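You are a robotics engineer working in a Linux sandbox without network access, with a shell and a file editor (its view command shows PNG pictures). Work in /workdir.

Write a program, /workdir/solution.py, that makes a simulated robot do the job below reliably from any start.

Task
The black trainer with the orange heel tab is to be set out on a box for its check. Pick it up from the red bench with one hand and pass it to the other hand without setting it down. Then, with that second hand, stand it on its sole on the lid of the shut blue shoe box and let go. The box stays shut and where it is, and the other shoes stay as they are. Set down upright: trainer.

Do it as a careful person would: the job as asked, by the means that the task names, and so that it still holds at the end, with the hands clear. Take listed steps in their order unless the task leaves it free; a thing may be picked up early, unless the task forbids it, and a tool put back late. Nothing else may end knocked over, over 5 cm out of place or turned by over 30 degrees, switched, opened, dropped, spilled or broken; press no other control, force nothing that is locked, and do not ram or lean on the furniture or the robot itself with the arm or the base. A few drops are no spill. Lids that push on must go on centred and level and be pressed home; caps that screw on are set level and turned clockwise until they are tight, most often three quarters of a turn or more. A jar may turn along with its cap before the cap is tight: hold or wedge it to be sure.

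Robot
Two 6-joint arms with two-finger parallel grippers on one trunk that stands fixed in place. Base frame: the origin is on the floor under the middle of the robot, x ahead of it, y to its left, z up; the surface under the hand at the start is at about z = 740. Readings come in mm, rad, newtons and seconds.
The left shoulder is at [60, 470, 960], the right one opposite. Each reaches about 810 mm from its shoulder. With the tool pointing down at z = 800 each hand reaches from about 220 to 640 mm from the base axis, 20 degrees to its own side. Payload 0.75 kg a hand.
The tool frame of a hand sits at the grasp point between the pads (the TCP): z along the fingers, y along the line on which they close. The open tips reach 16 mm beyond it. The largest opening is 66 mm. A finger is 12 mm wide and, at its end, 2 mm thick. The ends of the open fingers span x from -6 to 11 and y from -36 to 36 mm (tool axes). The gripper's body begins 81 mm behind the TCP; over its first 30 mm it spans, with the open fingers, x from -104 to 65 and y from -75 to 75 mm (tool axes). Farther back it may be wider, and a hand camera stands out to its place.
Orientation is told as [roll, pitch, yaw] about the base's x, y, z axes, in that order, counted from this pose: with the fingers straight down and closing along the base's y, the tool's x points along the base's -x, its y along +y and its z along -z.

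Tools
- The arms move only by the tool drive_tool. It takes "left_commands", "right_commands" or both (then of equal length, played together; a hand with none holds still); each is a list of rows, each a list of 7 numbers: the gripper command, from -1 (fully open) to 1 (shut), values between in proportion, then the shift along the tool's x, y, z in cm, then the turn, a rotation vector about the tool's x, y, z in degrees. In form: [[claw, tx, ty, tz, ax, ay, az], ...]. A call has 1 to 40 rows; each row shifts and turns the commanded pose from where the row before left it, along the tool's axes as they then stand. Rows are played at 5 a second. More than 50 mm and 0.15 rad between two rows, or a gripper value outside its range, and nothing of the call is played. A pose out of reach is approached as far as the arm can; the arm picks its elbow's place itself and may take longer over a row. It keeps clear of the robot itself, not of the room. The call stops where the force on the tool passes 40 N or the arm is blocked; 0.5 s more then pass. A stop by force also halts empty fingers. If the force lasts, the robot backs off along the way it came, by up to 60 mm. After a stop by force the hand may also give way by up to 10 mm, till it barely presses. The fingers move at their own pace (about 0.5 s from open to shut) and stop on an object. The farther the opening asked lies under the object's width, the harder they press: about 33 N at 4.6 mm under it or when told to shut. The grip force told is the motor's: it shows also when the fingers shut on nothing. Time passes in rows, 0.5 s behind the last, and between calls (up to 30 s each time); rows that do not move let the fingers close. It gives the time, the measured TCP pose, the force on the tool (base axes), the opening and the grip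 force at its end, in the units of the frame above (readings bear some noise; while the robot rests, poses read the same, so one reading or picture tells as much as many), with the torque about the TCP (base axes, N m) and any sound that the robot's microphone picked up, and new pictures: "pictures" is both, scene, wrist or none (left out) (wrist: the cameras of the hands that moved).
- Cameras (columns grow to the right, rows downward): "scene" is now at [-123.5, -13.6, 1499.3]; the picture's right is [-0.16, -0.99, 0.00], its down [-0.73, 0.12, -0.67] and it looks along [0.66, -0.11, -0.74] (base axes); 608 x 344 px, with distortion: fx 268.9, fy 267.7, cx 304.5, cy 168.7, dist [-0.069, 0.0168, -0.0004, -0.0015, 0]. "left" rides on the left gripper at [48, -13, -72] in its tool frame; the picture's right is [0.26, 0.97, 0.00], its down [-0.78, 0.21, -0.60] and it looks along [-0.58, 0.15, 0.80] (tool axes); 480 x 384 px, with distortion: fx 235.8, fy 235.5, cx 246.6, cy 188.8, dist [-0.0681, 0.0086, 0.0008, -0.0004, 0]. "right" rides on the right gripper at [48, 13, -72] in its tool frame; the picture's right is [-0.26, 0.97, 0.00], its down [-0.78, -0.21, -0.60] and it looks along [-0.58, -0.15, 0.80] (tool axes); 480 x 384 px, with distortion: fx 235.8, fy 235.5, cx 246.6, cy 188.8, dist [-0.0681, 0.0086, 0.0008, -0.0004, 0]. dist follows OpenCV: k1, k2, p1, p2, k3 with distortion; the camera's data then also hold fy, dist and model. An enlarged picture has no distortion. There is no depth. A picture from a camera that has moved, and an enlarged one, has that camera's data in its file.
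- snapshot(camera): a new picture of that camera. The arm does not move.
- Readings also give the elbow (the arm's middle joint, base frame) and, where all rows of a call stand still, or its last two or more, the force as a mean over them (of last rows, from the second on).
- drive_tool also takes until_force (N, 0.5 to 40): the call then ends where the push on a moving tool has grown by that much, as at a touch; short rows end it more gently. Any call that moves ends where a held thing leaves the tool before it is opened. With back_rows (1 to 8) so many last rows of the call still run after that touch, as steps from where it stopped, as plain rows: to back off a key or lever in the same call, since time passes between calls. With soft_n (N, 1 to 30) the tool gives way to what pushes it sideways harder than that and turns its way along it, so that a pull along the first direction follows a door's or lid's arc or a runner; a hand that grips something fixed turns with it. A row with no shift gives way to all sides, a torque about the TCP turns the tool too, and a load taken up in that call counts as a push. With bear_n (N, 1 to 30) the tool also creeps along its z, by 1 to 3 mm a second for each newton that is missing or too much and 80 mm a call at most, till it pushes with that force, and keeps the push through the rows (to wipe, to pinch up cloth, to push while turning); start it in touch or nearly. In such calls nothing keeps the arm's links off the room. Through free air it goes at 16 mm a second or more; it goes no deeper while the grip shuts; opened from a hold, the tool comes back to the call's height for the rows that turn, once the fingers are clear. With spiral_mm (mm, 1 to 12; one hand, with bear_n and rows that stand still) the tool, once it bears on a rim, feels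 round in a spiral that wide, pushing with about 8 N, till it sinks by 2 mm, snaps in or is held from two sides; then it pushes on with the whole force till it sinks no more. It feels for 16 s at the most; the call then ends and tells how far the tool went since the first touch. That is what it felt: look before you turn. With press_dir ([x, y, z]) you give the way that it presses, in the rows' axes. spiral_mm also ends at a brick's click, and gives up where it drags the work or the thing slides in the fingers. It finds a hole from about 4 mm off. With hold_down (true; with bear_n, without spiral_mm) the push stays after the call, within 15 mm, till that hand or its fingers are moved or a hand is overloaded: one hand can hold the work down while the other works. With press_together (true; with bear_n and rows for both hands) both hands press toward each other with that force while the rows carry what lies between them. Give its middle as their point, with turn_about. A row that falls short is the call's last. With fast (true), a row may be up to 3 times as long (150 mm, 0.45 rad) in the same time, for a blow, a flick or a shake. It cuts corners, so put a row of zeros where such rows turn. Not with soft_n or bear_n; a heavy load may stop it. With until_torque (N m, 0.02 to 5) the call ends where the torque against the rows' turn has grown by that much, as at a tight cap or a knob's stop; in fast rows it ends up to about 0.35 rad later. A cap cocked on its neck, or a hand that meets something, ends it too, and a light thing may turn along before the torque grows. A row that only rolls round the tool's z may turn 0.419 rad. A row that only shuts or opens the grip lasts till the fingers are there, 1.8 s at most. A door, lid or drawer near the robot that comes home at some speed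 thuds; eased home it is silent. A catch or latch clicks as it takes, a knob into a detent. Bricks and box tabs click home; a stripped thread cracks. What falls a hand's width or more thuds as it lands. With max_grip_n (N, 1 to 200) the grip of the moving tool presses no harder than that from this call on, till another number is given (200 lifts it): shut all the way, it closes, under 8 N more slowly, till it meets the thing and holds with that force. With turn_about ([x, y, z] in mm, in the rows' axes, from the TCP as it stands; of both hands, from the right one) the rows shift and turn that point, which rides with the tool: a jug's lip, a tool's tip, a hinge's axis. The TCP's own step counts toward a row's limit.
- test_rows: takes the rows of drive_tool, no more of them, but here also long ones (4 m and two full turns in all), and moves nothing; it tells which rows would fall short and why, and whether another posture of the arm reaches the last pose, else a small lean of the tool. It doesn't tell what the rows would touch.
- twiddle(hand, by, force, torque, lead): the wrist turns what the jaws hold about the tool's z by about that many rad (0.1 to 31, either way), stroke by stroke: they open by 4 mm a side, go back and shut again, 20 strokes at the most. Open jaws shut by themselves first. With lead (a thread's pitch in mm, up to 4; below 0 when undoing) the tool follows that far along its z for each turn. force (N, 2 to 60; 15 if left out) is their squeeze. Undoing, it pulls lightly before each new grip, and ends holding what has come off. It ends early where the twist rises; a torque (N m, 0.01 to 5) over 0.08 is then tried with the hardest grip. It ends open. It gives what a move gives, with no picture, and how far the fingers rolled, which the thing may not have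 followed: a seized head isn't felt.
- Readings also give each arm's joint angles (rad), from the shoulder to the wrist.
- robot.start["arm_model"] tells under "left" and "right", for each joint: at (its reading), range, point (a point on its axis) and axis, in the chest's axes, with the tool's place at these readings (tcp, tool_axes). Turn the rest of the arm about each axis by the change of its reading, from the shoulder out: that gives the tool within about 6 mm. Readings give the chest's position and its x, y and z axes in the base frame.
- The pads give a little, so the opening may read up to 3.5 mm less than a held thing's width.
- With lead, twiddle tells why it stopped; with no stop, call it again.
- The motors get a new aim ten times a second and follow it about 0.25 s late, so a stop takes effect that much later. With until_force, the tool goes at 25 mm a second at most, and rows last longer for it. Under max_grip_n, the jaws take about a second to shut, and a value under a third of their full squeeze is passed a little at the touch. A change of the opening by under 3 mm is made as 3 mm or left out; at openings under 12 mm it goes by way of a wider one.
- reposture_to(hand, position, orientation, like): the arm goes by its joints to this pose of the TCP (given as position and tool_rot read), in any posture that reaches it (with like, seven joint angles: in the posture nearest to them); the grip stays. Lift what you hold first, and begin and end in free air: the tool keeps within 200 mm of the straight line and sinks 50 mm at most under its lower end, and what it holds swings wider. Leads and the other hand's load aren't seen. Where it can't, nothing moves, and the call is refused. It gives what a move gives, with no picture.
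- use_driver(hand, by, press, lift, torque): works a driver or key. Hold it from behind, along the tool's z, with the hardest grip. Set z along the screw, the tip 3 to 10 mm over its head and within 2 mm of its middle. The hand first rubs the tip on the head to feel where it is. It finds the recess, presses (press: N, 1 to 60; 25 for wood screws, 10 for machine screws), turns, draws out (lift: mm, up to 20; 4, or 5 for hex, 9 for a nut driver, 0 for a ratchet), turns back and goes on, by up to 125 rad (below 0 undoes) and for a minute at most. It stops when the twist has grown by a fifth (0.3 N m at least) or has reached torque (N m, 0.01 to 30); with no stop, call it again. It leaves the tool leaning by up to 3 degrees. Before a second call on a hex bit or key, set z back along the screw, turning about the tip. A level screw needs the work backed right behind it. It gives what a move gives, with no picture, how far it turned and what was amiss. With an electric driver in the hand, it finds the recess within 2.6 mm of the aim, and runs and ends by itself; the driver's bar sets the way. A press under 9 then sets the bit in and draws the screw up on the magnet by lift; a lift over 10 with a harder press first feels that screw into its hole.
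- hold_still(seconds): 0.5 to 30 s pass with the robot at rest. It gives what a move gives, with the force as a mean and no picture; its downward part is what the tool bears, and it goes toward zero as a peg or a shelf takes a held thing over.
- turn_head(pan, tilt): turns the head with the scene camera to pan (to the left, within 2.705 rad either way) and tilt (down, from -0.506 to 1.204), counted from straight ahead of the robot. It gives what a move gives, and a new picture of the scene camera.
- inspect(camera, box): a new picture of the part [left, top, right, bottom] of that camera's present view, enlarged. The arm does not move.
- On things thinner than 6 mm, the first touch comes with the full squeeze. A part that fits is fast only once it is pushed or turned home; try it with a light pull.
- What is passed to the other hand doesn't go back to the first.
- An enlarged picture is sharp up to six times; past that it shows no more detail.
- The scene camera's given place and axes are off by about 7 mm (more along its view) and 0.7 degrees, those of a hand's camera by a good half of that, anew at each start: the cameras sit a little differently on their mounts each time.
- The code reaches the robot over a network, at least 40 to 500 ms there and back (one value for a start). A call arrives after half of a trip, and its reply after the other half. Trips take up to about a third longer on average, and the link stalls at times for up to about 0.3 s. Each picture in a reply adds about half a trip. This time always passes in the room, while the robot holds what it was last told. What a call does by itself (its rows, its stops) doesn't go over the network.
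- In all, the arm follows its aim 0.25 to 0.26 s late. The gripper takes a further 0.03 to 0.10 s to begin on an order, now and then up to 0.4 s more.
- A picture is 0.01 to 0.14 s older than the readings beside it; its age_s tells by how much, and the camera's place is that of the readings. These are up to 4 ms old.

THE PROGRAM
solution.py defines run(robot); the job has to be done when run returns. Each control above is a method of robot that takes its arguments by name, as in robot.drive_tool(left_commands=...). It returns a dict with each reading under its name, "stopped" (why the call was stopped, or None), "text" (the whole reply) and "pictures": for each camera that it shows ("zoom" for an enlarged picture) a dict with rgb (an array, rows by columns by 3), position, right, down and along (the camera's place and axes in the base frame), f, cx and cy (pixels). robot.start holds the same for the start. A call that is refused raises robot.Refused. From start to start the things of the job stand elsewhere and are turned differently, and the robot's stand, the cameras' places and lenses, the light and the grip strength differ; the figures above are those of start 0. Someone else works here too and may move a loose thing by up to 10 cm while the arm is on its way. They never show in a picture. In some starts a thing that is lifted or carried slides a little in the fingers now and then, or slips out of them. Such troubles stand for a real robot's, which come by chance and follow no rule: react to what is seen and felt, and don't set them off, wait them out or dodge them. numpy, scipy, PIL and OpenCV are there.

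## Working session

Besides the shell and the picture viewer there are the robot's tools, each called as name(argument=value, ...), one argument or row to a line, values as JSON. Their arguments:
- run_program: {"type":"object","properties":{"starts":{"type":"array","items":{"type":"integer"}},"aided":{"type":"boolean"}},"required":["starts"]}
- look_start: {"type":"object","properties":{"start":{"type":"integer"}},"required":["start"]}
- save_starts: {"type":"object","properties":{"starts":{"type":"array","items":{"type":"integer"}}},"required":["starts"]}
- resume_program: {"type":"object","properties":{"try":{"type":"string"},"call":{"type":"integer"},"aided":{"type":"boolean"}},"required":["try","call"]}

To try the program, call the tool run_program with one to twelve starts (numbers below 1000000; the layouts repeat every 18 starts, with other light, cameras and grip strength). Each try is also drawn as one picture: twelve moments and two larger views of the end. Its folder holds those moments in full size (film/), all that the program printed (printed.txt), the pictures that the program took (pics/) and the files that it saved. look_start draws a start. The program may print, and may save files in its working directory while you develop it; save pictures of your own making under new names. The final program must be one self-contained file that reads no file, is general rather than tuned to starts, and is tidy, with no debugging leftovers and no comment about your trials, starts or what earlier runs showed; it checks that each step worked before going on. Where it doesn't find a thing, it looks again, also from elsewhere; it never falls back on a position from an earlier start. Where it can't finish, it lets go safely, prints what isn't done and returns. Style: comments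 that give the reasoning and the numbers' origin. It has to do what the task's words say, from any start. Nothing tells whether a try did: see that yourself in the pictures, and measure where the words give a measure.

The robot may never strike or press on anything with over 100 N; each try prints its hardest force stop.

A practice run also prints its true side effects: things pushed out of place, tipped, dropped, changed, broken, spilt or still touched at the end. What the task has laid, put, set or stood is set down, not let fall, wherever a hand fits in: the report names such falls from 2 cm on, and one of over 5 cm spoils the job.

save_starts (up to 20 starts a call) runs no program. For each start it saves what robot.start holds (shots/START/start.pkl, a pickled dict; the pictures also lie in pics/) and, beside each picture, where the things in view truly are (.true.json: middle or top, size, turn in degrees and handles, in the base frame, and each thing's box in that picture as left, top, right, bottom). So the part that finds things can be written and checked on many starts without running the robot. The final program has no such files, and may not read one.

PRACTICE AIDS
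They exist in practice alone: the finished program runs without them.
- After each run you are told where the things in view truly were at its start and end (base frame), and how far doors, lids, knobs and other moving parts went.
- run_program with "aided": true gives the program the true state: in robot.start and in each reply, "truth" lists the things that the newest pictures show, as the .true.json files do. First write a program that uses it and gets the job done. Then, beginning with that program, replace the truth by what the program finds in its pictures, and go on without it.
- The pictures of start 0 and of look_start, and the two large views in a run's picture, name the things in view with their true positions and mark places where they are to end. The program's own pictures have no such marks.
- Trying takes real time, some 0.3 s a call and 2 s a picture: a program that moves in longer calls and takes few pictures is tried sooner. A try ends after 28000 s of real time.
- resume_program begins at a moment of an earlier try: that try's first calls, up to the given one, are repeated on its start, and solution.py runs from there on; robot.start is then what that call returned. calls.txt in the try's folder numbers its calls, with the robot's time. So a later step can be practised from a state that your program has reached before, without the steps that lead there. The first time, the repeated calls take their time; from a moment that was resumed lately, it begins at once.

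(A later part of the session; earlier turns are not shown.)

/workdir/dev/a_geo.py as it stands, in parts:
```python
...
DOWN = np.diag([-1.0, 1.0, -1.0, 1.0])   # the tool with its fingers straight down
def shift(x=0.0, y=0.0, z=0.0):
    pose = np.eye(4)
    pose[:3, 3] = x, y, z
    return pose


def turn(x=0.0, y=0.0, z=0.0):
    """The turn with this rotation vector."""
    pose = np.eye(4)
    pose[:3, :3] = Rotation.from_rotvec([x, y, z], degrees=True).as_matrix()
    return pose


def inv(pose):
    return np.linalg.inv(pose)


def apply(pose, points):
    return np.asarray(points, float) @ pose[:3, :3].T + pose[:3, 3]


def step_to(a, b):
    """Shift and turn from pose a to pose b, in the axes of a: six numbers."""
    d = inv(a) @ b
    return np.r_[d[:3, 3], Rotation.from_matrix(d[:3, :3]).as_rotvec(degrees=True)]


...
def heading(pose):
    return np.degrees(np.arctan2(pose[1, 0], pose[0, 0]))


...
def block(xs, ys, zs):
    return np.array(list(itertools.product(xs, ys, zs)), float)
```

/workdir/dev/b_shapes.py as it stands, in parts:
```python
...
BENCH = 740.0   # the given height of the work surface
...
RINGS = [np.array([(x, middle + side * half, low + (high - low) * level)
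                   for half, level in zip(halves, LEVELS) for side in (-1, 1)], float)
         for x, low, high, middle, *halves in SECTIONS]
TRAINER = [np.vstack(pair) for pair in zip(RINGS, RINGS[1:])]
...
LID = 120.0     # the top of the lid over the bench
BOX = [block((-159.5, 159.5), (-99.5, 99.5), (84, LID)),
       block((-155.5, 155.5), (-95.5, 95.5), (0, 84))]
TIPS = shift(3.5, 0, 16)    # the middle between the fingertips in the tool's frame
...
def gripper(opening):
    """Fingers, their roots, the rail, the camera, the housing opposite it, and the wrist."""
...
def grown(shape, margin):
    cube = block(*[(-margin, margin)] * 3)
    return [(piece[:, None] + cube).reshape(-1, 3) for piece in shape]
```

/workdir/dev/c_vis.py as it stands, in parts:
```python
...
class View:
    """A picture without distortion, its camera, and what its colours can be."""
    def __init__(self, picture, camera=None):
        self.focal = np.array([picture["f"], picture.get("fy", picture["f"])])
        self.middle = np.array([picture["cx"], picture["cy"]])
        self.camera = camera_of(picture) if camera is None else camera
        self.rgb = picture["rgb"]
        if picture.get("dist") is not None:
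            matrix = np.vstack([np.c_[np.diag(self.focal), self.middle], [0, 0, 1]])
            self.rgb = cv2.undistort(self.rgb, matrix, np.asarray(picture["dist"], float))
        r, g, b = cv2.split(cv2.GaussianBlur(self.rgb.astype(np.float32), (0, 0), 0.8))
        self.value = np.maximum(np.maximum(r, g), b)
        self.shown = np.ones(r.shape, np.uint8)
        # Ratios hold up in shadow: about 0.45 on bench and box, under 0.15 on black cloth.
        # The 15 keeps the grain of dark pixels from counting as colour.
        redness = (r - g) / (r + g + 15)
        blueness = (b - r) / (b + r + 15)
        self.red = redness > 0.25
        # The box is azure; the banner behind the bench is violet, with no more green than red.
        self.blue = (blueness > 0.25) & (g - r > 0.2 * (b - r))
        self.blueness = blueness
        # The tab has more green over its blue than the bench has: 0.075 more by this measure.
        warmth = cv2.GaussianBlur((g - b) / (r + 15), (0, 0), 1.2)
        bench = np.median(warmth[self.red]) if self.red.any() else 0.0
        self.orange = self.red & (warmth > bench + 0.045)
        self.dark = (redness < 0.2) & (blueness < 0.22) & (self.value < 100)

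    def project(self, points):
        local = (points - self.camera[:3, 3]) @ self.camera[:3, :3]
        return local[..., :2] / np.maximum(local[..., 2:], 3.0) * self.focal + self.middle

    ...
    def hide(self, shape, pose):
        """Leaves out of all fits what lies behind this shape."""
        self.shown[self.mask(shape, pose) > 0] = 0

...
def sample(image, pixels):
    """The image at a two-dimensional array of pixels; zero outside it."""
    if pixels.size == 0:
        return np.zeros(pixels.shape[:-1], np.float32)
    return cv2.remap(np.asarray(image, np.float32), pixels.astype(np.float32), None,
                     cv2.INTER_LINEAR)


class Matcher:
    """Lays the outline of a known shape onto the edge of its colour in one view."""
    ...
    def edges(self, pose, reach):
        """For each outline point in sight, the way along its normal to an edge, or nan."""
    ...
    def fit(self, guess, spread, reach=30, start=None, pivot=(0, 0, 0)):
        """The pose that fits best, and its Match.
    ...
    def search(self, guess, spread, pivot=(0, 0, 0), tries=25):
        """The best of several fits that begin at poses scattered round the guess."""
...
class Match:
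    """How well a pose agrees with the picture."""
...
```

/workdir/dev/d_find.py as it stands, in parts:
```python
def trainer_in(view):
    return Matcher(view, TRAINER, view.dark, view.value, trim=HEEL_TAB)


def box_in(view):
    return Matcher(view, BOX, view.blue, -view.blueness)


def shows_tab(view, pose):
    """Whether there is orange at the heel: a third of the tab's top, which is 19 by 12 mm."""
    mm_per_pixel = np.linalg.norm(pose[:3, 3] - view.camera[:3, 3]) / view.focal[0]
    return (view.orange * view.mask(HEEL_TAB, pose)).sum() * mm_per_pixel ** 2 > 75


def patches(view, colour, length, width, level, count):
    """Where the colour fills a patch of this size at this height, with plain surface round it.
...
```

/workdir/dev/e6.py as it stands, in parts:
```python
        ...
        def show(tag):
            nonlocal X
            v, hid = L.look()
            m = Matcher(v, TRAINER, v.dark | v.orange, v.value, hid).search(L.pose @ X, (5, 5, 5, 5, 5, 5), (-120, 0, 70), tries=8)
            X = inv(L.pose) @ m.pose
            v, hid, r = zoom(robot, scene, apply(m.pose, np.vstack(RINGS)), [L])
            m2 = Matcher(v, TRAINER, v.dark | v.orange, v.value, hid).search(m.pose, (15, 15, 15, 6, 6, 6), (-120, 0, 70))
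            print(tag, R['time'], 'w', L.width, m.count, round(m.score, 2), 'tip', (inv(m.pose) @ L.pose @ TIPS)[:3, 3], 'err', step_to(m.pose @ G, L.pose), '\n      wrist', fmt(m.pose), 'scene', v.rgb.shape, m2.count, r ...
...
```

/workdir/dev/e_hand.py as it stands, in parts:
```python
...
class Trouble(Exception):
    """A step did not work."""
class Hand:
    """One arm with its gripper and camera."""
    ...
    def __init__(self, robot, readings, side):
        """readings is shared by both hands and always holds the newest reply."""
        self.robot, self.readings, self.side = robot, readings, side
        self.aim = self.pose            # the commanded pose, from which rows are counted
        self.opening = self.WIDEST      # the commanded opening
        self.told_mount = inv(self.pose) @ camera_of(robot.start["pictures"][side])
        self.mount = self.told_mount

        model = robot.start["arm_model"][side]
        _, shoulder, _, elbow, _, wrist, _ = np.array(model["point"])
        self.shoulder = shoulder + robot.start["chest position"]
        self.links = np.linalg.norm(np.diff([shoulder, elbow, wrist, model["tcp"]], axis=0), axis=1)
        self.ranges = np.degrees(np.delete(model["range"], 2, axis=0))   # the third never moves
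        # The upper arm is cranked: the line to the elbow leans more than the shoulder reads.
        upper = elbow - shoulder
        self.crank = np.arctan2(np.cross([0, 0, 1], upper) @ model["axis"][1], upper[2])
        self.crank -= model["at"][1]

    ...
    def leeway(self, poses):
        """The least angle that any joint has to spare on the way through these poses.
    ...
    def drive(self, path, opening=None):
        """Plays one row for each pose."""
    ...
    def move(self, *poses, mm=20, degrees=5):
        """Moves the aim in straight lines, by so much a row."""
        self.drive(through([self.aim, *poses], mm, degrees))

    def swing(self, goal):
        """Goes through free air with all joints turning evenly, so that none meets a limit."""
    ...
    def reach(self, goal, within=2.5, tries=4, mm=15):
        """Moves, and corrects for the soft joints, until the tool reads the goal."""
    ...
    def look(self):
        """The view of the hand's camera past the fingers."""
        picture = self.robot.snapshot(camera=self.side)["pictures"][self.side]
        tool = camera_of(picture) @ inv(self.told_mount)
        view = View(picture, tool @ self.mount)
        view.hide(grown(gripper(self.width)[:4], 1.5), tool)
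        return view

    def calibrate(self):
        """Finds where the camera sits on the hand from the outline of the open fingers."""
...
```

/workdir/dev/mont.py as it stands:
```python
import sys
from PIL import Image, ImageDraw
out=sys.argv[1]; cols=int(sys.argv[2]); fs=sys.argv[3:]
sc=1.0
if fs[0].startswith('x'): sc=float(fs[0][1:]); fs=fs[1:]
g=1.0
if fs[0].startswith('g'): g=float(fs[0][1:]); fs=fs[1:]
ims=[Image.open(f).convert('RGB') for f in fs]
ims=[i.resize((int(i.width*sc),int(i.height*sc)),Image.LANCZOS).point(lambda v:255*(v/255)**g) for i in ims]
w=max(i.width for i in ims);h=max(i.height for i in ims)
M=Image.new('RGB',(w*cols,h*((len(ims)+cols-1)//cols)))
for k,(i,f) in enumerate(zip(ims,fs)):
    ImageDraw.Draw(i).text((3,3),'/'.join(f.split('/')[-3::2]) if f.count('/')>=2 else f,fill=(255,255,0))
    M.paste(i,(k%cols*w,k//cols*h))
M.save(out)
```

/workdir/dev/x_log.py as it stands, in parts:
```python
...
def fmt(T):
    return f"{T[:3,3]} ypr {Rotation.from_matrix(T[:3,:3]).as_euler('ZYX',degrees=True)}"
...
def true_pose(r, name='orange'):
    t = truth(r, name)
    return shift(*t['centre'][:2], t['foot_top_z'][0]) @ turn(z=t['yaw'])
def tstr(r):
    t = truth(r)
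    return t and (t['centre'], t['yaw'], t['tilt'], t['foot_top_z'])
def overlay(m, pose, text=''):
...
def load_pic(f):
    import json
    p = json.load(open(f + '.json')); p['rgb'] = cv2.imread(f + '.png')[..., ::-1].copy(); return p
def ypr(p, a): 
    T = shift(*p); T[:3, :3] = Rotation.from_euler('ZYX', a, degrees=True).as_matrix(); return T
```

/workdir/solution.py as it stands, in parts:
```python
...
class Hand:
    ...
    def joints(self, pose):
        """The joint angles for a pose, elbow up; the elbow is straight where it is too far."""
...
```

View /tmp/a.png

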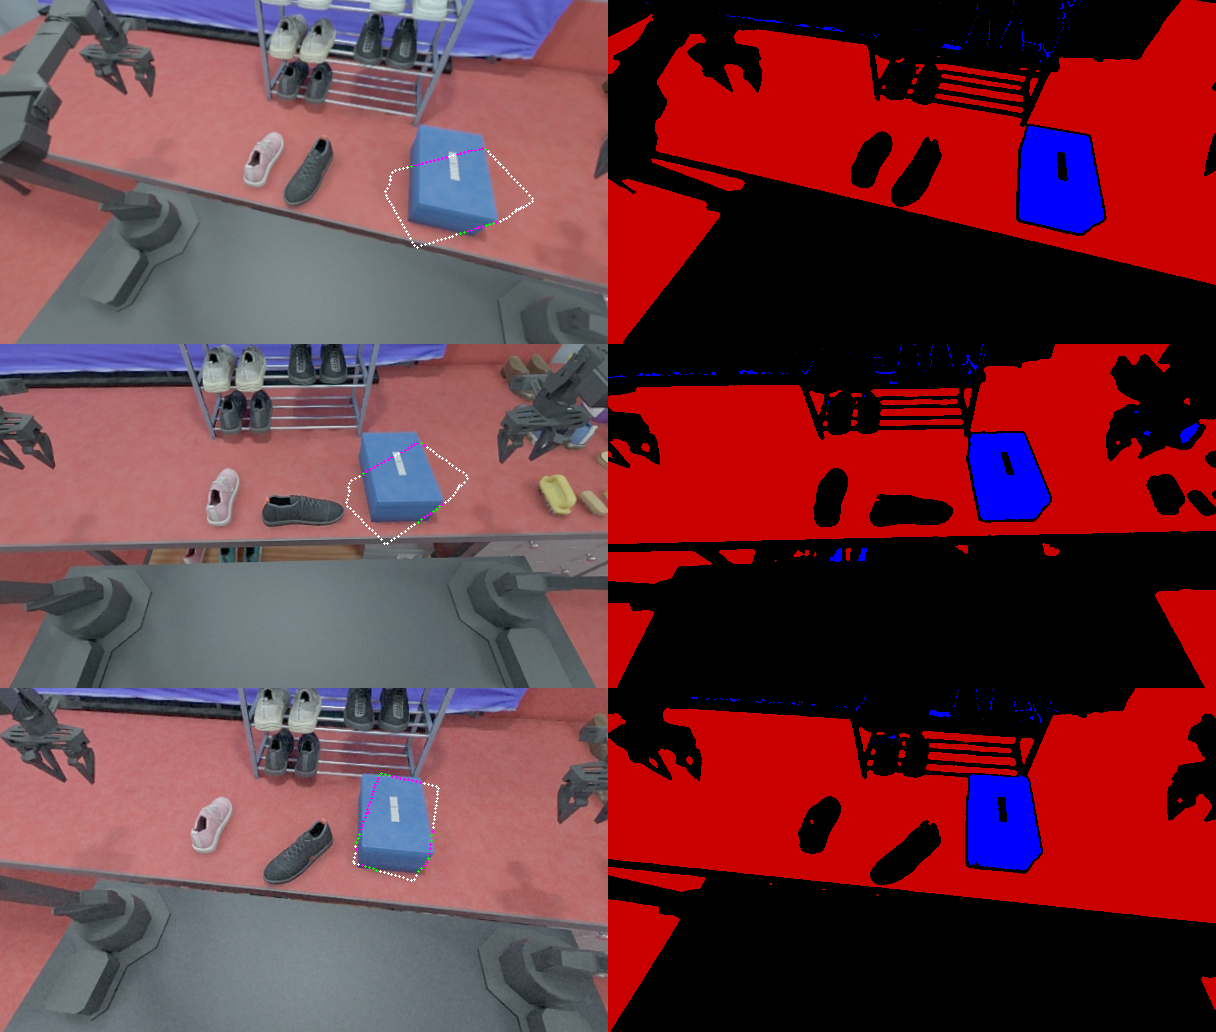

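```bash
cd /workdir/dev; cat > f_job.py <<'E'

# ---------------------------------------------------------------- the job

SEEN = 0.35     # wrong fits score about zero or less, right ones 0.5 to 1

HEEL = (-123.5, 1.5, 60)
TOE = (88, -2.5, 27.5)
MIDDLE = (0, 0, 45)
HEEL_OPENING = 42


def heel_grip(facing):
    """The tool's pose on the trainer for pinching the heel wall, which leans 20 degrees."""
    return shift(*HEEL) @ turn(y=20) @ turn(z=90 * facing) @ DOWN @ inv(TIPS) @ shift(x=2)


def toe_grip(facing):
    """The tool's pose on the trainer with one finger on the toe cap and one under the sole."""
    return shift(*TOE) @ turn(y=90 - 10) @ turn(z=90 * facing) @ DOWN @ inv(TIPS)


def raised(pose, height):
    return shift(z=height) @ pose


def carried(a, b, about=0):
    """Poses of the trainer from a to b: its middle goes straight, and it turns about the
    vertical the short way (about = 0) or the long way (about = 1)."""
    ends = [pose @ shift(*MIDDLE) for pose in (a, b)]
    angles = np.array([Rotation.from_matrix(end[:3, :3]).as_euler("ZYX", True) for end in ends])
    change = (angles[1] - angles[0] + 180) % 360 - 180
    change[0] -= about * np.copysign(360, change[0])
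    return [shift(*(ends[0][:3, 3] * (1 - t) + ends[1][:3, 3] * t))
            @ turn(z=yaw) @ turn(y=pitch) @ turn(x=roll) @ inv(shift(*MIDDLE))
            for t in np.linspace(0, 1, int(np.abs(change).max() / 15) + 2)[1:]
            for yaw, pitch, roll in [angles[0] + t * change]]


class Job:
    def __init__(self, robot):
        self.robot = robot
        self.readings = dict(robot.start)
        self.first = Hand(robot, self.readings, "left")
        self.second = Hand(robot, self.readings, "right")
        self.scene = View(robot.start["pictures"]["scene"])
        self.box = None

    # ---- looking

    def without_hands(self, picture):
        view = View(picture)
        for hand in (self.first, self.second):
            view.hide(grown(gripper(hand.width), 8), hand.pose)
        return view

    def enlarge(self, points):
        pixels = self.scene.project(points)
        size = self.scene.value.shape[::-1]
        low = np.clip(pixels.min(axis=0) - 18, 0, np.subtract(size, 40))
        high = np.clip(pixels.max(axis=0) + 18, low + 40, size)
        reply = self.robot.inspect(camera="scene", box=[int(edge) for edge in (*low, *high)])
        return self.without_hands(reply["pictures"]["zoom"])

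    def survey(self, pan=0.0, tilt=0.9):
        reply = self.robot.turn_head(pan=pan, tilt=tilt)
        self.readings.update(reply)
        self.scene = self.without_hands(reply["pictures"]["scene"])

    def find_box(self):
        for place in patches(self.scene, self.scene.blue, 400, 270, BENCH + LID / 2, 2):
            match = max((box_in(self.scene).fit(raised(place, BENCH) @ turn(z=angle),
                                                (30, 30, 8, 1, 1, 20))
                         for angle in range(0, 180, 30)), key=Match.worth)
            view = self.enlarge(apply(match.pose, np.vstack(BOX)))
            match = box_in(view).search(match.pose, (15, 15, 8, 1, 1, 5), tries=5)
            if match.score > SEEN:
                return match.pose
        return None

    def find_trainer(self, level):
        for place in patches(self.scene, self.scene.dark, 280, 115, level + 40, 4):
            place = raised(place, level)
            view = self.enlarge(apply(place, block((-150, 150), (-50, 50), (0, 100))))
            match = max((trainer_in(view).search(place @ turn(z=angle), (20, 20, 8, 1, 1, 10),
                                                 tries=6)
                         for angle in (0, 180)), key=Match.worth)
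            if match.score > SEEN and shows_tab(view, match.pose):
                return match.pose
        return None

    def seen_by_head(self, guess, pivot):
        view = self.enlarge(apply(guess, np.vstack(RINGS)))
        match = trainer_in(view).search(guess, (15, 15, 15, 6, 6, 6), pivot)
        if match.score < SEEN:
            raise Trouble("the head does not see the trainer in the hand")
        return match.pose

    @staticmethod
    def seen_by_hand(hand, guess, spread, pivot):
        match = trainer_in(hand.look()).search(guess, np.repeat(spread, 3), pivot)
        if match.score < SEEN:
            raise Trouble(f"the trainer is not where the {hand.side} hand expects it")
        return match.pose

    # ---- steps

    def park(self, hand):
        side = np.sign(hand.shoulder[1])
        hand.swing(shift(300, 540 * side, 1090) @ DOWN)

    def close_in(self, hand, trainer, grip, stages):
        pivot = (grip @ TIPS)[:3, 3]
        trainer = self.seen_by_hand(hand, trainer, (20, 4), pivot)
        for offset, allowed in stages:
            for _ in range(5):
                hand.reach(trainer @ grip @ shift(*offset), within=1.5, tries=2)
                trainer = self.seen_by_hand(hand, trainer, (6, 1.5), pivot)
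                miss = step_to(trainer @ grip @ shift(*offset), hand.pose)
                note("miss", offset, miss, hand.aim[:3, 3] - hand.pose[:3, 3])
                if (np.abs(miss[:3]) < allowed).all():
                    break
            else:
                raise Trouble(f"the {hand.side} hand does not come to its place on the trainer")
        return trainer

    def meetings(self, grip):
        """Poses of the trainer in which both hands reach it, the nearest to the box first."""
        for y in np.arange(self.box[1, 3], 300, 20):
            for yaw in (-125, -140, -110, -155, -95):
                pose = shift(420, y, BENCH + LID + 95) @ turn(z=yaw) @ turn(y=-30)
                if self.first.leeway([pose @ grip, pose @ grip @ shift(z=-80)]) < 10:
                    continue
                taking = pose @ toe_grip(FACING)
                way = [taking @ shift(70, 0, -120), taking]
                way += [p @ toe_grip(FACING) for p in carried(pose, self.over_lid(40, 12))]
                if self.second.leeway(way) > 10:
                    yield pose

    def way_to_meeting(self, trainer, grip):
        lifted = raised(trainer, LID + 40)
        lifted[0, 3] = min(lifted[0, 3], 440)
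        for meeting in itertools.islice(self.meetings(grip), 8):
            for about in (0, 1):
                way = [trainer, lifted] + carried(lifted, meeting, about)
                if self.first.leeway([pose @ grip for pose in way]) > 5:
                    return way[1:]
        return None

    def over_lid(self, height, pitch):
        """The trainer along the lid, toe toward the robot, pitched up about its heel."""
        toward_robot = 180 if abs(heading(self.box)) < 90 else 0
        return (self.box @ turn(z=toward_robot) @ shift(6 - 128, 0, LID + height)
                @ turn(y=-pitch) @ shift(128))

    def pick_up(self, trainer):
        hand = self.first
        grips = [heel_grip(facing) for facing in (1, -1)]
        grips.sort(key=lambda grip: apply(trainer @ grip, np.vstack(gripper(0)))[:, 0].max())
        grips = [grip for grip in grips
                 if hand.leeway([trainer @ grip @ shift(z=-150), trainer @ grip]) > 15
                 and self.way_to_meeting(trainer, grip)]
        if not grips:
            raise Trouble("the trainer is out of reach")
        grip = grips[0]
        hand.opening = HEEL_OPENING
        hand.swing(trainer @ grip @ shift(20, 0, -150))
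        try:
            trainer = self.close_in(hand, trainer, grip, [
                ((0, 0, -90), (10, 10, 15)), ((0, 0, -50), (3.5, 5, 8)),
                ((0, 0, -24), (3.5, 6, 8)), ((0, 0, 0), (5, 8, 4))])
        except Trouble:
            hand.move(hand.aim @ shift(z=-120))
            raise
        hand.grip(0)
        if not 3 < hand.width < 30:
            raise Trouble("no grip")
        return trainer, grip

    def pass_over(self, trainer, grip):
        giver, taker = self.first, self.second
        giver.move(raised(giver.aim, 50), mm=12)
        trainer = self.seen_by_head(giver.pose @ inv(grip), HEEL)
        note("in hand", step_to(trainer @ grip, giver.pose), giver.width)
        grip = inv(trainer) @ giver.pose
        trainer[2, 3] = BENCH
        way = self.way_to_meeting(trainer, grip)
        note("meeting", fmt(way[-1]))
        giver.move(*[pose @ grip for pose in way], mm=25, degrees=7)
        giver.reach(way[-1] @ grip, within=5, tries=2)
        trainer = self.seen_by_head(giver.pose @ inv(grip), HEEL)
        note("in hand", step_to(trainer @ grip, giver.pose), giver.width)
        grip = toe_grip(FACING)
        taker.opening = taker.WIDEST
        taker.swing(trainer @ grip @ shift(70, 0, -120))
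        self.close_in(taker, trainer, grip, [
            ((40, 0, -70), (8, 5, 10)), ((15, 0, -30), (5, 3, 8)), ((0, 0, 0), (5, 4, 5))])
        taker.grip(0)
        note("toe", taker.width)
        if not 42 < taker.width < 62:
            raise Trouble("no toe grip")
        giver.grip(HEEL_OPENING - 6)
        giver.move(giver.aim @ shift(z=-90), mm=12)
        self.park(giver)
        return grip

    def set_down(self, grip):
        hand = self.second
        trainer = self.seen_by_head(hand.pose @ inv(grip), TOE)
        for height, pitch in ((45, 12), (18, 6), (0, 5)):
            note("in hand", step_to(trainer @ toe_grip(FACING), hand.pose), hand.width)
            grip = inv(trainer) @ hand.pose
            hand.reach(self.over_lid(height, pitch) @ grip, tries=3)
            trainer = self.seen_by_head(hand.pose @ inv(grip), TOE)
            note("over lid", step_to(self.over_lid(height, pitch), trainer))
            near = self.seen_by_hand(hand, hand.pose @ inv(toe_grip(FACING)), (6, 6), TOE)
            note("in hand, wrist", step_to(near @ toe_grip(FACING), hand.pose))
        tool = trainer @ inv(near) @ hand.pose
        under = np.sign(-tool[2, 1])
        tip = tool @ TIPS @ shift(y=under * hand.width / 2)
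        dip = np.degrees(np.arcsin(-tool[2, 2]))
        height = (inv(self.box) @ tip)[2, 3] - LID
        note("tip", height, dip)
        to_tip = TIPS @ shift(y=under * hand.WIDEST / 2)
        opened = hand.aim @ TIPS @ shift(y=under * hand.width / 2)
        lowered = raised(opened, 3 - height) @ turn(x=-under * (23 - dip))
        hand.drive([opened @ inv(to_tip)] * 2, hand.WIDEST)
        hand.move(lowered @ inv(to_tip), mm=6, degrees=3)
        note("over lid", step_to(self.over_lid(0, 0), self.seen_by_head(self.over_lid(0, 0), TOE)))
        hand.move(hand.aim @ shift(0, under * 15, -75), mm=10)
        hand.move(raised(hand.aim, 130))
        self.park(hand)
        note("over lid", step_to(self.over_lid(0, 0), self.seen_by_head(self.over_lid(0, 0), TOE)))

    def do(self):
        for hand in (self.first, self.second):
            self.park(hand)
            hand.calibrate()
        for _ in range(4):
            self.survey()
            self.box = self.find_box()
            trainer = self.find_trainer(BENCH)
            try:
                trainer, grip = self.pick_up(trainer)
                break
            except Trouble as trouble:
                print(trouble)
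                self.park(self.first)
        self.set_down(self.pass_over(trainer, grip))


FACING = 1


def run(robot):
    Job(robot).do()
E
cat > y_dev.py <<'E'

# ---- development wrappers
_state = dict(n=0, r={}, t=0, truth=None, log=[])
def note(*a): print(f"[{_state['t']:.0f}]", *a)
_search = Matcher.search
def _logged(self, guess, spread, pivot=(0, 0, 0), tries=25):
    m = _search(self, guess, spread, pivot, tries)
    _state['n'] += 1
    kind = 'shoe' if self.shape is TRAINER else 'box' if self.shape is BOX else 'fing'
    at = shift(*pivot)
    note(f"  m{_state['n']:03d} {kind} {m.count} {m.score:.2f}", fmt(m.pose), 'moved', step_to(guess @ at, m.pose @ at), _state['truth'] if self.view.rgb.shape[1] != 480 and kind == 'shoe' else '')
    cv2.imwrite(f"m{_state['n']:03d}.jpg", overlay(self, m.pose, f"{m.count} {m.score:.2f}")[..., ::-1])
    return m
Matcher.search = _logged
class _Spy:
    def __init__(self, robot): self._r = robot
    def __getattr__(self, name):
        f = getattr(self._r, name)
        if name in ('start', 'Refused'): return f
        def g(**k):
            r = f(**k)
            _state['t'] = r.get('time', _state['t'])
            if r.get('pictures'): _state['truth'] = tstr(r)
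            if r.get('stopped') or 'sound' in r['text'] or 'hear' in r['text']: note('REPLY', [l for l in r['text'].split('\n') if not l.startswith(('left_', 'right_', 'chest', 'head', 'time'))])
            return r
        return g
_run = run
def run(robot): _run(_Spy(robot))
E
cat > build.sh <<'E'
#!/bin/sh
cd /workdir/dev
cat a_geo.py b_shapes.py c_vis.py d_find.py e_hand.py f_job.py x_log.py y_dev.py > ../solution.py
python -c "exec(open('../solution.py').read())"
E
chmod +x build.sh; ./build.sh; cat > /tmp/t7.py <<'E'
exec(open('../solution.py').read())
import json,glob,time
class Rb: pass
for FACING in (1,-1):
  print(FACING, toe_grip(FACING))
  for s in range(18):
    rb=Rb(); rb.start=pickle.load(open(f'../shots/{s}/start.pkl','rb')); J=Job(rb)
    t=[]
    for f in glob.glob(f'../shots/{s}/**/*.true.json',recursive=True):
        x=json.load(open(f)); t+=x if isinstance(x,list) else x['things']
    J.box=raised(true_pose({'truth':t},'box lid'),-84); S=true_pose({'truth':t}); o=[]; t0=time.time()
    for f in(1,-1):
        G=heel_grip(f); w=J.way_to_meeting(S,G)
        o.append(f"lee {J.first.leeway([S@G@shift(z=-150),S@G]):.0f} "+(f"{w[-1][:3,3]} {heading(w[-1]):.0f} n{len(w)}" if w else 'none'))
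    print(s,J.box[:2,3],round(heading(S)),o,round(time.time()-t0,1))
E
python /tmp/t7.py
```

```text
1 [[ -0.   -0.2  -1.  103.8]
 [ -1.    0.    0.    1. ]
 [  0.    1.   -0.2  30.3]
 [  0.    0.    0.    1. ]]
0 [ 512. -150.] 105 ['lee 32 none', 'lee 32 none'] 0.4
1 [460. -24.] 149 ['lee 23 none', 'lee 23 none'] 0.3
2 [410. -97.] -64 ['lee 28 none', 'lee 28 none'] 0.3
3 [ 511. -200.] 143 ['lee 21 none', 'lee 21 none'] 0.4
4 [410. -82.] -102 ['lee 42 none', 'lee 14 none'] 0.4
5 [460. -12.] -44 ['lee 38 none', 'lee 38 none'] 0.3
6 [510. -61.] -39 ['lee 37 none', 'lee 37 none'] 0.4
7 [ 403. -150.] 110 ['lee 30 none', 'lee 30 none'] 0.4
8 [460. -35.] -155 ['lee 24 none', 'lee 24 none'] 0.3
9 [410. -69.] -46 ['lee 33 none', 'lee 33 none'] 0.3
10 [ 460. -289.] 169 ['lee 28 none', 'lee 28 none'] 0.4
11 [ 510. -333.] -86 ['lee -13 none', 'lee -13 none'] 0.4
12 [ 460. -229.] 24 ['lee 19 none', 'lee 43 none'] 0.4
13 [ 420. -200.] 97 ['lee 12 none', 'lee 11 none'] 0.4
14 [460. -42.] 165 ['lee 27 none', 'lee 27 none'] 0.3
15 [460. -92.] -166 ['lee 30 none', 'lee 22 none'] 0.3
16 [ 440. -150.] -45 ['lee 19 none', 'lee 20 none'] 0.4
17 [460. -75.] -140 ['lee 33 none', 'lee 1 none'] 0.3
-1 [[ -0.    0.2  -1.  103.8]
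 [  1.    0.    0.   -6. ]
 [  0.   -1.   -0.2  30.3]
 [  0.    0.    0.    1. ]]
0 [ 512. -150.] 105 ['lee 32 [420. 150. 955.] -125 n10', 'lee 32 [420. 170. 955.] -125 n10'] 0.2
1 [460. -24.] 149 ['lee 23 [420.  96. 955.] -125 n7', 'lee 23 [420. 176. 955.] -125 n7'] 0.1
2 [410. -97.] -64 ['lee 28 [420. 103. 955.] -125 n6', 'lee 28 none'] 0.3
3 [ 511. -200.] 143 ['lee 21 [420. 140. 955.] -125 n8', 'lee 21 [420. 160. 955.] -125 n8'] 0.2
4 [410. -82.] -102 ['lee 42 [420.  98. 955.] -125 n4', 'lee 14 [420. 218. 955.] -125 n24'] 0.2
5 [460. -12.] -44 ['lee 38 [420.  88. 955.] -125 n7', 'lee 38 [420. 168. 955.] -125 n20'] 0.1
6 [510. -61.] -39 ['lee 37 [420.  99. 955.] -125 n7', 'lee 37 [420. 199. 955.] -125 n20'] 0.2
7 [ 403. -150.] 110 ['lee 30 [420. 110. 955.] -125 n10', 'lee 30 [420. 170. 955.] -125 n10'] 0.2
8 [460. -35.] -155 ['lee 24 [420. 105. 955.] -125 n4', 'lee 24 [420. 165. 955.] -125 n4'] 0.1
9 [410. -69.] -46 ['lee 33 [420.  91. 955.] -125 n7', 'lee 33 none'] 0.2
10 [ 460. -289.] 169 ['lee 28 [420.  91. 955.] -125 n6', 'lee 28 [420. 171. 955.] -125 n6'] 0.3
11 [ 510. -333.] -86 ['lee -13 [420.  87. 955.] -125 n4', 'lee -13 none'] 0.3
12 [ 460. -229.] 24 ['lee 19 [420.  91. 955.] -125 n11', 'lee 43 [420. 191. 955.] -125 n16'] 0.2
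13 [ 420. -200.] 97 ['lee 12 none', 'lee 11 none'] 0.5
14 [460. -42.] 165 ['lee 27 [420.  98. 955.] -125 n6', 'lee 27 [420. 178. 955.] -125 n6'] 0.1
15 [460. -92.] -166 ['lee 30 [420.  88. 955.] -125 n4', 'lee 22 [420. 168. 955.] -125 n4'] 0.2
16 [ 440. -150.] -45 ['lee 19 [420.  90. 955.] -125 n7', 'lee 20 none'] 0.3
17 [460. -75.] -140 ['lee 33 [420. 105. 955.] -125 n4', 'lee 1 none'] 0.2
```

```bash
cd /workdir/dev; cat > /tmp/t8.py <<'E'
exec(open('../solution.py').read())
import json,glob,time
class Rb: pass
for s in range(18):
    rb=Rb(); rb.start=pickle.load(open(f'../shots/{s}/start.pkl','rb')); J=Job(rb)
    t=[]
    for f in glob.glob(f'../shots/{s}/**/*.true.json',recursive=True):
        x=json.load(open(f)); t+=x if isinstance(x,list) else x['things']
    S=true_pose({'truth':t})
    print(s,J.first.shoulder,J.second.shoulder,J.first.links,S[:2,3],round(heading(S)),J.first.joints(S@heel_grip(1)),J.second.joints(S@heel_grip(1)))
E
python /tmp/t8.py
```

```text
0 [ 60.2 470.  960.1] [  60.2 -470.   960.1] [305.9 300.  199.7] [424. 211.] 105 [-39.5  37.5  84.5 -17.   42.7 136.5] [  59.4   75.1   11.9  -14.8  106.7 -138.2]
1 [ 59.8 469.7 960.1] [  59.8 -470.3  960.1] [305.8 300.  199.7] [542. 379.] 149 [-12.8  47.2  65.8  -8.2  48.2 112.7] [ 57.5  75.9  11.9 -20.   91.5 177.8]
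2 [ 60.1 470.2 959.9] [  60.1 -469.8  959.9] [305.8 300.  199.8] [485. 216.] -64 [-27.2  33.   93.   12.5  70.7 -59.1] [61.  75.5 11.9 16.5 81.2 34.1]
3 [ 60. 470. 960.] [  60. -470.  960.] [305.8 300.  199.7] [371.  83.] 143 [-50.2  49.1  62.1   5.9  49.4  73.7] [  56.2   74.6   11.9  -20.    94.4 -178.2]
4 [ 60. 470. 960.] [  60. -470.  960.] [305.8 300.  199.8] [414. 309.] -102 [-17.1  22.7 111.9  26.3  50.3 -22.9] [66.1 75.8 11.9  4.2 72.8 77.5]
5 [ 60.  470.1 960. ] [  60.  -469.9  960. ] [305.8 300.  199.7] [362. 286.] -44 [-28.8  12.4 129.9   6.1  57.2 -79. ] [71.3 75.5 11.9 18.1 84.1 24.8]
6 [ 60.1 470.1 960.1] [  60.1 -469.9  960.1] [305.9 300.  199.8] [395. 296.] -39 [-25.2  15.5 124.7   5.4  59.4 -79.8] [69.5 75.6 11.9 19.  86.1 18.3]
7 [ 60.1 469.9 960.1] [  60.1 -470.1  960.1] [305.9 300.  199.8] [345. 154.] 110 [-50.6  35.3  88.7 -10.8  37.6 116.9] [  62.6   74.7   11.9  -15.2  106.7 -140.1]
8 [ 59.9 470.  960. ] [  59.9 -470.   960. ] [305.9 300.1 199.8] [396. 370.] -155 [-12.1  23.6 110.3  22.9  32.   34.9] [ 66.   75.8  11.9 -13.3  77.2 132.2]
9 [ 60.2 469.9 960. ] [  60.2 -470.1  960. ] [305.8 300.  199.7] [451. 269.] -46 [-24.5  24.  109.6   7.9  65.3 -73. ] [65.2 75.6 11.9 18.7 85.3 20.9]
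10 [ 60.  470.  960.1] [  60.  -470.   960.1] [305.8 300.  199.8] [392. 139.] 169 [-42.1  42.4  75.1  14.2  46.1  50.5] [ 57.5  75.   11.9 -18.6  85.7 158.7]
11 [ 60.  470.  959.9] [  60.  -470.   959.9] [305.8 300.  199.7] [390. -12.] -86 [-52.7  48.7  62.9  10.9  85.4 -59.2] [57.  74.4 11.9 12.2 77.8 52.1]
12 [ 60.  470.  959.8] [  60.  -470.   959.8] [305.9 300.  199.8] [357. 158.] 24 [ -52.8   26.8  104.5  -23.7   55.9 -152.1] [ 67.7  74.7  11.9  14.4 107.6 -43.6]
13 [ 59.9 470.  960. ] [  59.9 -470.   960. ] [305.9 299.9 199.7] [468. 113.] 97 [-44.7  57.9  44.8 -13.9  62.  133.2] [  52.4   74.8   11.9  -14.6  107.3 -137.3]
14 [ 60.1 469.9 960. ] [  60.1 -470.1  960. ] [305.9 299.9 199.7] [421. 278.] 165 [-27.   33.3  92.4   7.1  34.8  72.9] [ 60.9  75.5  11.9 -19.4  87.6 165.8]
15 [ 60.3 470.1 959.9] [  60.3 -469.9  959.9] [305.8 300.  199.8] [371. 234.] -166 [-32.3  28.4 101.5  23.5  38.3  26.7] [ 63.2  75.4  11.9 -15.3  79.7 140.2]
16 [ 60.2 469.9 959.9] [  60.2 -470.1  959.9] [305.9 300.  199.8] [527. 217.] -45 [-26.4  37.5  84.5   6.4  77.1 -73.9] [59.1 75.5 11.9 19.4 87.6 14.1]
17 [ 60.1 469.9 959.8] [  60.1 -470.1  959.8] [305.8 300.  199.7] [381. 280.] -140 [-23.9  24.2 109.3  28.   40.9   5.6] [ 65.2  75.6  11.9  -8.7  74.5 116.2]
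```

```bash
cd /workdir/dev; sed -i 's/^FACING = 1/FACING = -1/' f_job.py; ./build.sh; cat > show.sh <<'E'
#!/bin/sh
# show.sh RUNDIR [grep pattern]
sed 's/  */ /g; s/\[ /[/g' /workdir/runs/$1/printed.txt | grep -E "${2:-.}" | cut -c1-${3:-210}
E
chmod +x show.sh
```

```text
(no output)
```

run_program(
  starts=[5],
  aided=true,
)

```text
start 5: the program crashed; ended at 12 s after 7 calls; force stops 0; side effects: none; picture: runs/009_start5/film.png
truly, at the start (base frame, mm): orange-tabbed trainer middle [362.0, 286.0, 792.0], turned -44.0 degrees; box lid middle [460.0, -12.0, 842.0], turned 0.0 degrees; shoe box middle [460.0, -12.0, 798.0], turned 0.0 degrees
truly, at the end (base frame, mm): orange-tabbed trainer middle [362.0, 286.0, 792.0], turned -44.0 degrees; box lid middle [460.0, -12.0, 842.0], turned 0.0 degrees; gym shoe middle [420.0, 586.0, 790.0], turned 0.0 degrees
[2]   m001 fing 173 0.51 [ 1.  -4.3  5.2] ypr [ 0.1  0.1 -0. ] moved [ 0.8 -4.2  5.1 -0.   0.1  0.1] 
[8]   m002 fing 188 0.61 [ 4.2  0.4 -1.8] ypr [ 0.1  0.1 -0.1] moved [ 4.1  0.3 -1.8 -0.1  0.1  0.1] 
[11]   m003 box 150 0.33 [459.3 -11.4 735. ] ypr [0.1 0.4 0.3] moved [-3.7 -0.8 -1.1  0.2  0.3 -0.1] 
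[11]   m004 shoe 30 -0.48 [355.2 292.  742.7] ypr [128.    0.1   0. ] moved [ 9.7 -7.1  2.7  0.   0.  -2. ] ([362.0, 286.0, 792.0], -44.0, 0, [740.0, 844.0])
[11]   m005 shoe 122 0.80 [355.7 284.  741.7] ypr [-44.5   0.1   0.1] moved [-3.2  2.3  1.7  0.1  0.1  5.5] ([362.0, 286.0, 792.0], -44.0, 0, [740.0, 844.0])
Traceback (most recent call last):
  File "solution.py", line 808, in run
    def run(robot): _run(_Spy(robot))
                    ~~~~^^^^^^^^^^^^^
  File "solution.py", line 750, in run
    Job(robot).do()
    ~~~~~~~~~~~~~^^
  File "solution.py", line 738, in do
    trainer, grip = self.pick_up(trainer)
                    ~~~~~~~~~~~~^^^^^^^^^
  File "solution.py", line 656, in pick_up
    and self.way_to_meeting(trainer, grip)]
        ~~~~~~~~~~~~~~~~~~~^^^^^^^^^^^^^^^
  File "solution.py", line 637, in way_to_meeting
    for meeting in itertools.islice(self.meetings(grip), 8):
                   ~~~~~~~~~~~~~~~~^^^^^^^^^^^^^^^^^^^^^^^^
  File "solution.py", line 623, in meetings
    for y in np.arange(self.box[1, 3], 300, 20):
                       ~~~~~~~~^^^^^^
TypeError: 'NoneType' object is not subscriptable
```

View /workdir/runs/009_start5/m003.jpg

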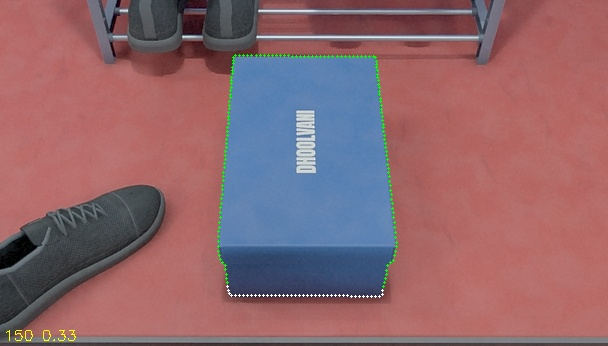

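```bash
cd /workdir/dev; ls ../runs/009_start5/pics; cat > /tmp/t9.py <<'E'
for f in 'a_geo b_shapes c_vis d_find x_log'.split(): exec(open(f+'.py').read())
v=View(load_pic('../runs/009_start5/pics/006_zoom')); m=box_in(v); B=ypr([459.3,-11.4,735],[.1,.4,.3])
print(v.rgb.shape,v.focal)
P,n,way,a=m.edges(B,8)
px=v.project(apply(B,P))
for i in range(0,len(P),25):
    l=px[i]+np.arange(-6,7)[:,None]*n[i]
    print(P[i],way[i],sample(v.blueness,l[None])[0]*100,a[i])
E
python /tmp/t9.py
```

```text
000_left.json
000_left.png
000_right.json
000_right.png
000_scene.json
000_scene.png
002_left.json
002_left.png
005_right.json
005_right.png
006_scene.json
006_scene.png
007_zoom.json
007_zoom.png
008_zoom.json
008_zoom.pngTraceback (most recent call last):
  File "/tmp/t9.py", line 2, in <module>
    v=View(load_pic('../runs/009_start5/pics/006_zoom')); m=box_in(v); B=ypr([459.3,-11.4,735],[.1,.4,.3])
           ~~~~~~~~^^^^^^^^^^^^^^^^^^^^^^^^^^^^^^^^^^^^
  File "<string>", line 28, in load_pic
FileNotFoundError: [Errno 2] No such file or directory: '../runs/009_start5/pics/006_zoom.json'
```

```bash
cd /workdir/dev; cat > /tmp/t9.py <<'E'
for f in 'a_geo b_shapes c_vis d_find x_log'.split(): exec(open(f+'.py').read())
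v=View(load_pic('../runs/009_start5/pics/007_zoom'))
for y in (200,250,265,275,285,290,293,296,299,303): print(y,v.rgb[y,280:330].mean(0),round(float(v.blueness[y,280:330].mean()),2),v.blue[y,280:330].mean())
print('shoe',v.rgb[215:225,110:130].mean((0,1)),v.blueness[215:225,110:130].mean(),'rack',v.rgb[30:40,487:490].mean((0,1)),v.blueness[30:40,487:490].mean())
E
python /tmp/t9.py
```

```text
200 [ 50.2  84.8 139.5] 0.44 1.0
250 [20.7 45.3 85.7] 0.53 1.0
265 [17.  32.3 64.2] 0.49 1.0
275 [20.2 32.1 62.9] 0.44 1.0
285 [19.8 26.1 52.8] 0.37 0.36
290 [19.7 22.5 45.2] 0.32 0.0
293 [17.5 19.  38.9] 0.3 0.0
296 [23.6 12.4 25.3] -0.01 0.0
299 [63.9 22.8 22.1] -0.4 0.0
303 [90.3 37.5 36.3] -0.38 0.0
shoe [30.8 36.2 39. ] 0.09745614 rack [70.7 65.9 80.3] 0.0582577
```

```bash
cd /workdir/dev; python - <<'E'
s=open('c_vis.py').read()
s=s.replace("""        # The box is azure; the banner behind the bench is violet, with no more green than red.
        self.blue = (blueness > 0.25) & (g - r > 0.2 * (b - r))
""","""        self.blue = blueness > 0.22
""")
open('c_vis.py','w').write(s)
E
./build.sh
```

```text
(no output)
```

run_program(
  starts=[5],
  aided=true,
)

```text
start 5: the program crashed; ended at 79 s after 40 calls; force stops 0; side effects: shoe orange l is still touched; picture: runs/010_start5/film.png
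truly, at the start (base frame, mm): orange-tabbed trainer middle [362.0, 286.0, 792.0], turned -44.0 degrees; box lid middle [460.0, -12.0, 842.0], turned 0.0 degrees; shoe box middle [460.0, -12.0, 798.0], turned 0.0 degrees
truly, at the end (base frame, mm): orange-tabbed trainer middle [438.0, 225.0, 1004.0], turned -123.0 degrees; box lid middle [460.0, -12.0, 842.0], turned 0.0 degrees; shoe box middle [460.0, -12.0, 798.0], turned 0.0 degrees; trail shoe middle [838.0, 231.0, 1017.0], turned 1.0 degrees; gym shoe middle [420.0, 586.0, 790.0], turned 0.0 degrees; mesh trainer middle [838.0, 221.0, 841.0], turned 1.0 degrees; trail shoe middle [840.0, 118.0, 1017.0], turned -1.0 degrees; green-striped trainer middle [831.0, 232.0, 1187.0], turned 0.0 degrees; mesh trainer middle [842.0, 108.0, 842.0], turned 1.0 degrees; green-striped trainer middle [831.0, 119.0, 1186.0], turned -1.0 degrees
. ] moved [-4.2 -2.7 -2.7 -0.9  0.1  0.8] 
[22] miss (0, 0, -90) [ 0.2  2.7 -3.4 -0.1  1.4  0.3] [-2.3  0.9 -4.7]
[26]   m008 shoe 97 0.90 [365.8 285.5 731. ] ypr [-41.2  -0.9   2.8] moved [-1.7 -0.1 -0.5 -0.2 -0.   0.2] 
[26] miss (0, 0, -50) [-0.7  1.9  0.6  0.3  0.3  0.4] [-2.8  2.6 -3.5]
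[29]   m009 shoe 102 0.94 [366.2 286.1 733. ] ypr [-40.8  -0.7   3. ] moved [ 0.2 -0.4  2.4  0.3  0.2  0.4] 
[29] miss (0, 0, -24) [ 1.4  0.5  2.7 -0.4 -0.6  0.3] [-4.7  1.8 -4.5]
[32]   m010 shoe 105 0.89 [365.6 285.7 732.9] ypr [-40.4  -0.3   3.1] moved [ 0.2 -1.4  0.8  0.   0.4  0.3] 
[32] miss (0, 0, 0) [ 4.8  1.7 -3.6 -1.7  0.7 -0.1] [-13.1   1.3 -12.9]
[41]   m011 shoe 102 0.77 [335.3 287.7 775. ] ypr [-44.4   1.8   4.5] moved [-7.9 -7.6 13.4  2.1 -0.9 -3.4] ([341.0, 288.0, 825.0], -44.0, 2, [769.0, 880.0])
[41] in hand [ 8.5 11.8 10.5  0.9 -3.1 -2.5] 19.8
[41] meeting [420.  208.7 955. ] ypr [-125.  -30.    0.]
[57]   m012 shoe 225 0.76 [421.8 205.5 950. ] ypr [-122.6  -32.2   -5.7] moved [-2.5  3.5 -9.7 -4.6 -2.2  1.5] ([439.0, 225.0, 1001.0], -123.0, 33, [878.0, 1124.0])
[57] in hand [-5.3 -0.8 -9.5  2.   4.9 -0.4] 19.5
[64]   m013 shoe 150 0.80 [420.1 206.5 952.5] ypr [-125.4  -33.5   -5.5] moved [ 0.8 -5.2  3.5 -1.4 -1.  -2.5] 
[68]   m014 shoe 180 0.68 [420.4 205.4 953.5] ypr [-125.6  -33.4   -5.2] moved [ 1.2  0.5  0.3  0.2  0.1 -0.2] 
[68] miss (40, 0, -70) [-0.1  1.9  6.4 -0.  -0.1  0.3] [-0.4  1.9 -1.4]
[72]   m015 shoe 248 0.73 [421.6 205.4 955.6] ypr [-124.6  -32.4   -6. ] moved [ 1.   2.3  0.9 -0.2  0.9  0.9] 
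[72] miss (15, 0, -30) [-3.5  0.   1.1 -1.3  1.1 -0.1] [ 0.1  2.8 -5.1]
[76]   m016 shoe 175 0.49 [418.9 202.8 958.1] ypr [-124.6  -33.3   -6.3] moved [ 4.  -0.7  1.4 -0.4 -0.9 -0.1] 
[76] miss (0, 0, 0) [-0.7  0.3  4.8  1.2 -0.1 -0.4] [-0.6  2.6 -3.1]
[78] toe 41.6
Traceback (most recent call last):
  File "solution.py", line 807, in run
    def run(robot): _run(_Spy(robot))
                    ~~~~^^^^^^^^^^^^^
  File "solution.py", line 749, in run
    Job(robot).do()
    ~~~~~~~~~~~~~^^
  File "solution.py", line 742, in do
    self.set_down(self.pass_over(trainer, grip))
                  ~~~~~~~~~~~~~~^^^^^^^^^^^^^^^
  File "solution.py", line 694, in pass_over
    raise Trouble("no toe grip")
<run_path>.Trouble: no toe grip
```

```bash
cd /workdir; python dev/mont.py /tmp/a.png 3 x0.8 runs/010_start5/m01[0-6].jpg runs/010_start5/m006.jpg; tail -8 runs/010_start5/calls.txt | cut -c1-150
```

```text
33 67.9 s snapshot
34 70.3 s drive_tool
35 71.6 s drive_tool
36 72.0 s snapshot
37 74.4 s drive_tool
38 75.6 s drive_tool
39 76.0 s snapshot
40 78.4 s drive_tool
```

View /tmp/a.png

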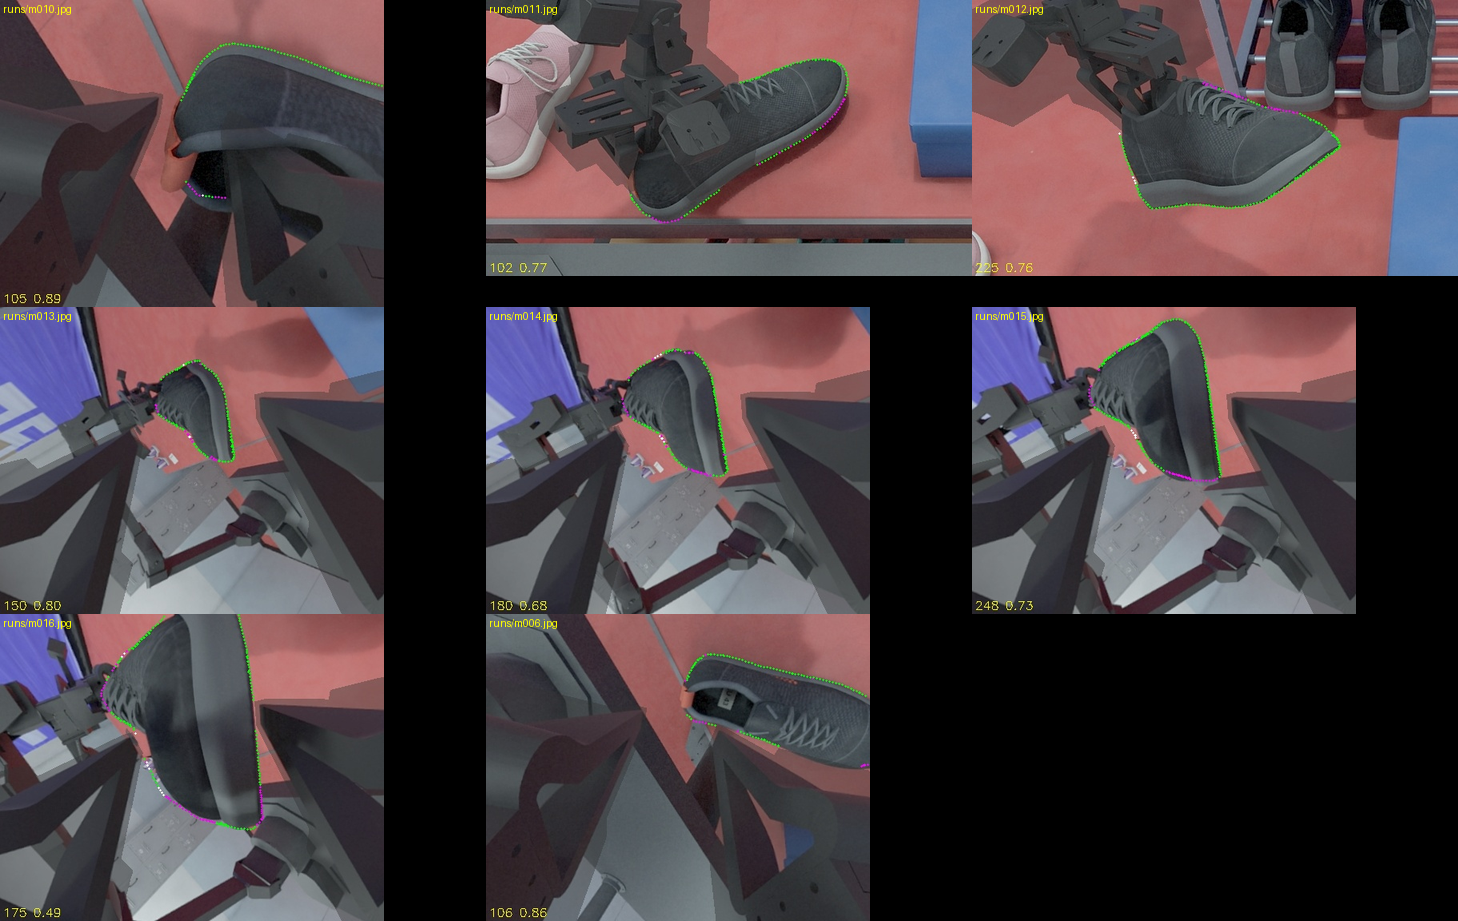

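```bash
cd /workdir/dev; sed -i 's/if not 42 < taker.width < 62/if not 30 < taker.width < 60/' f_job.py; ./build.sh
```

```text
(no output)
```

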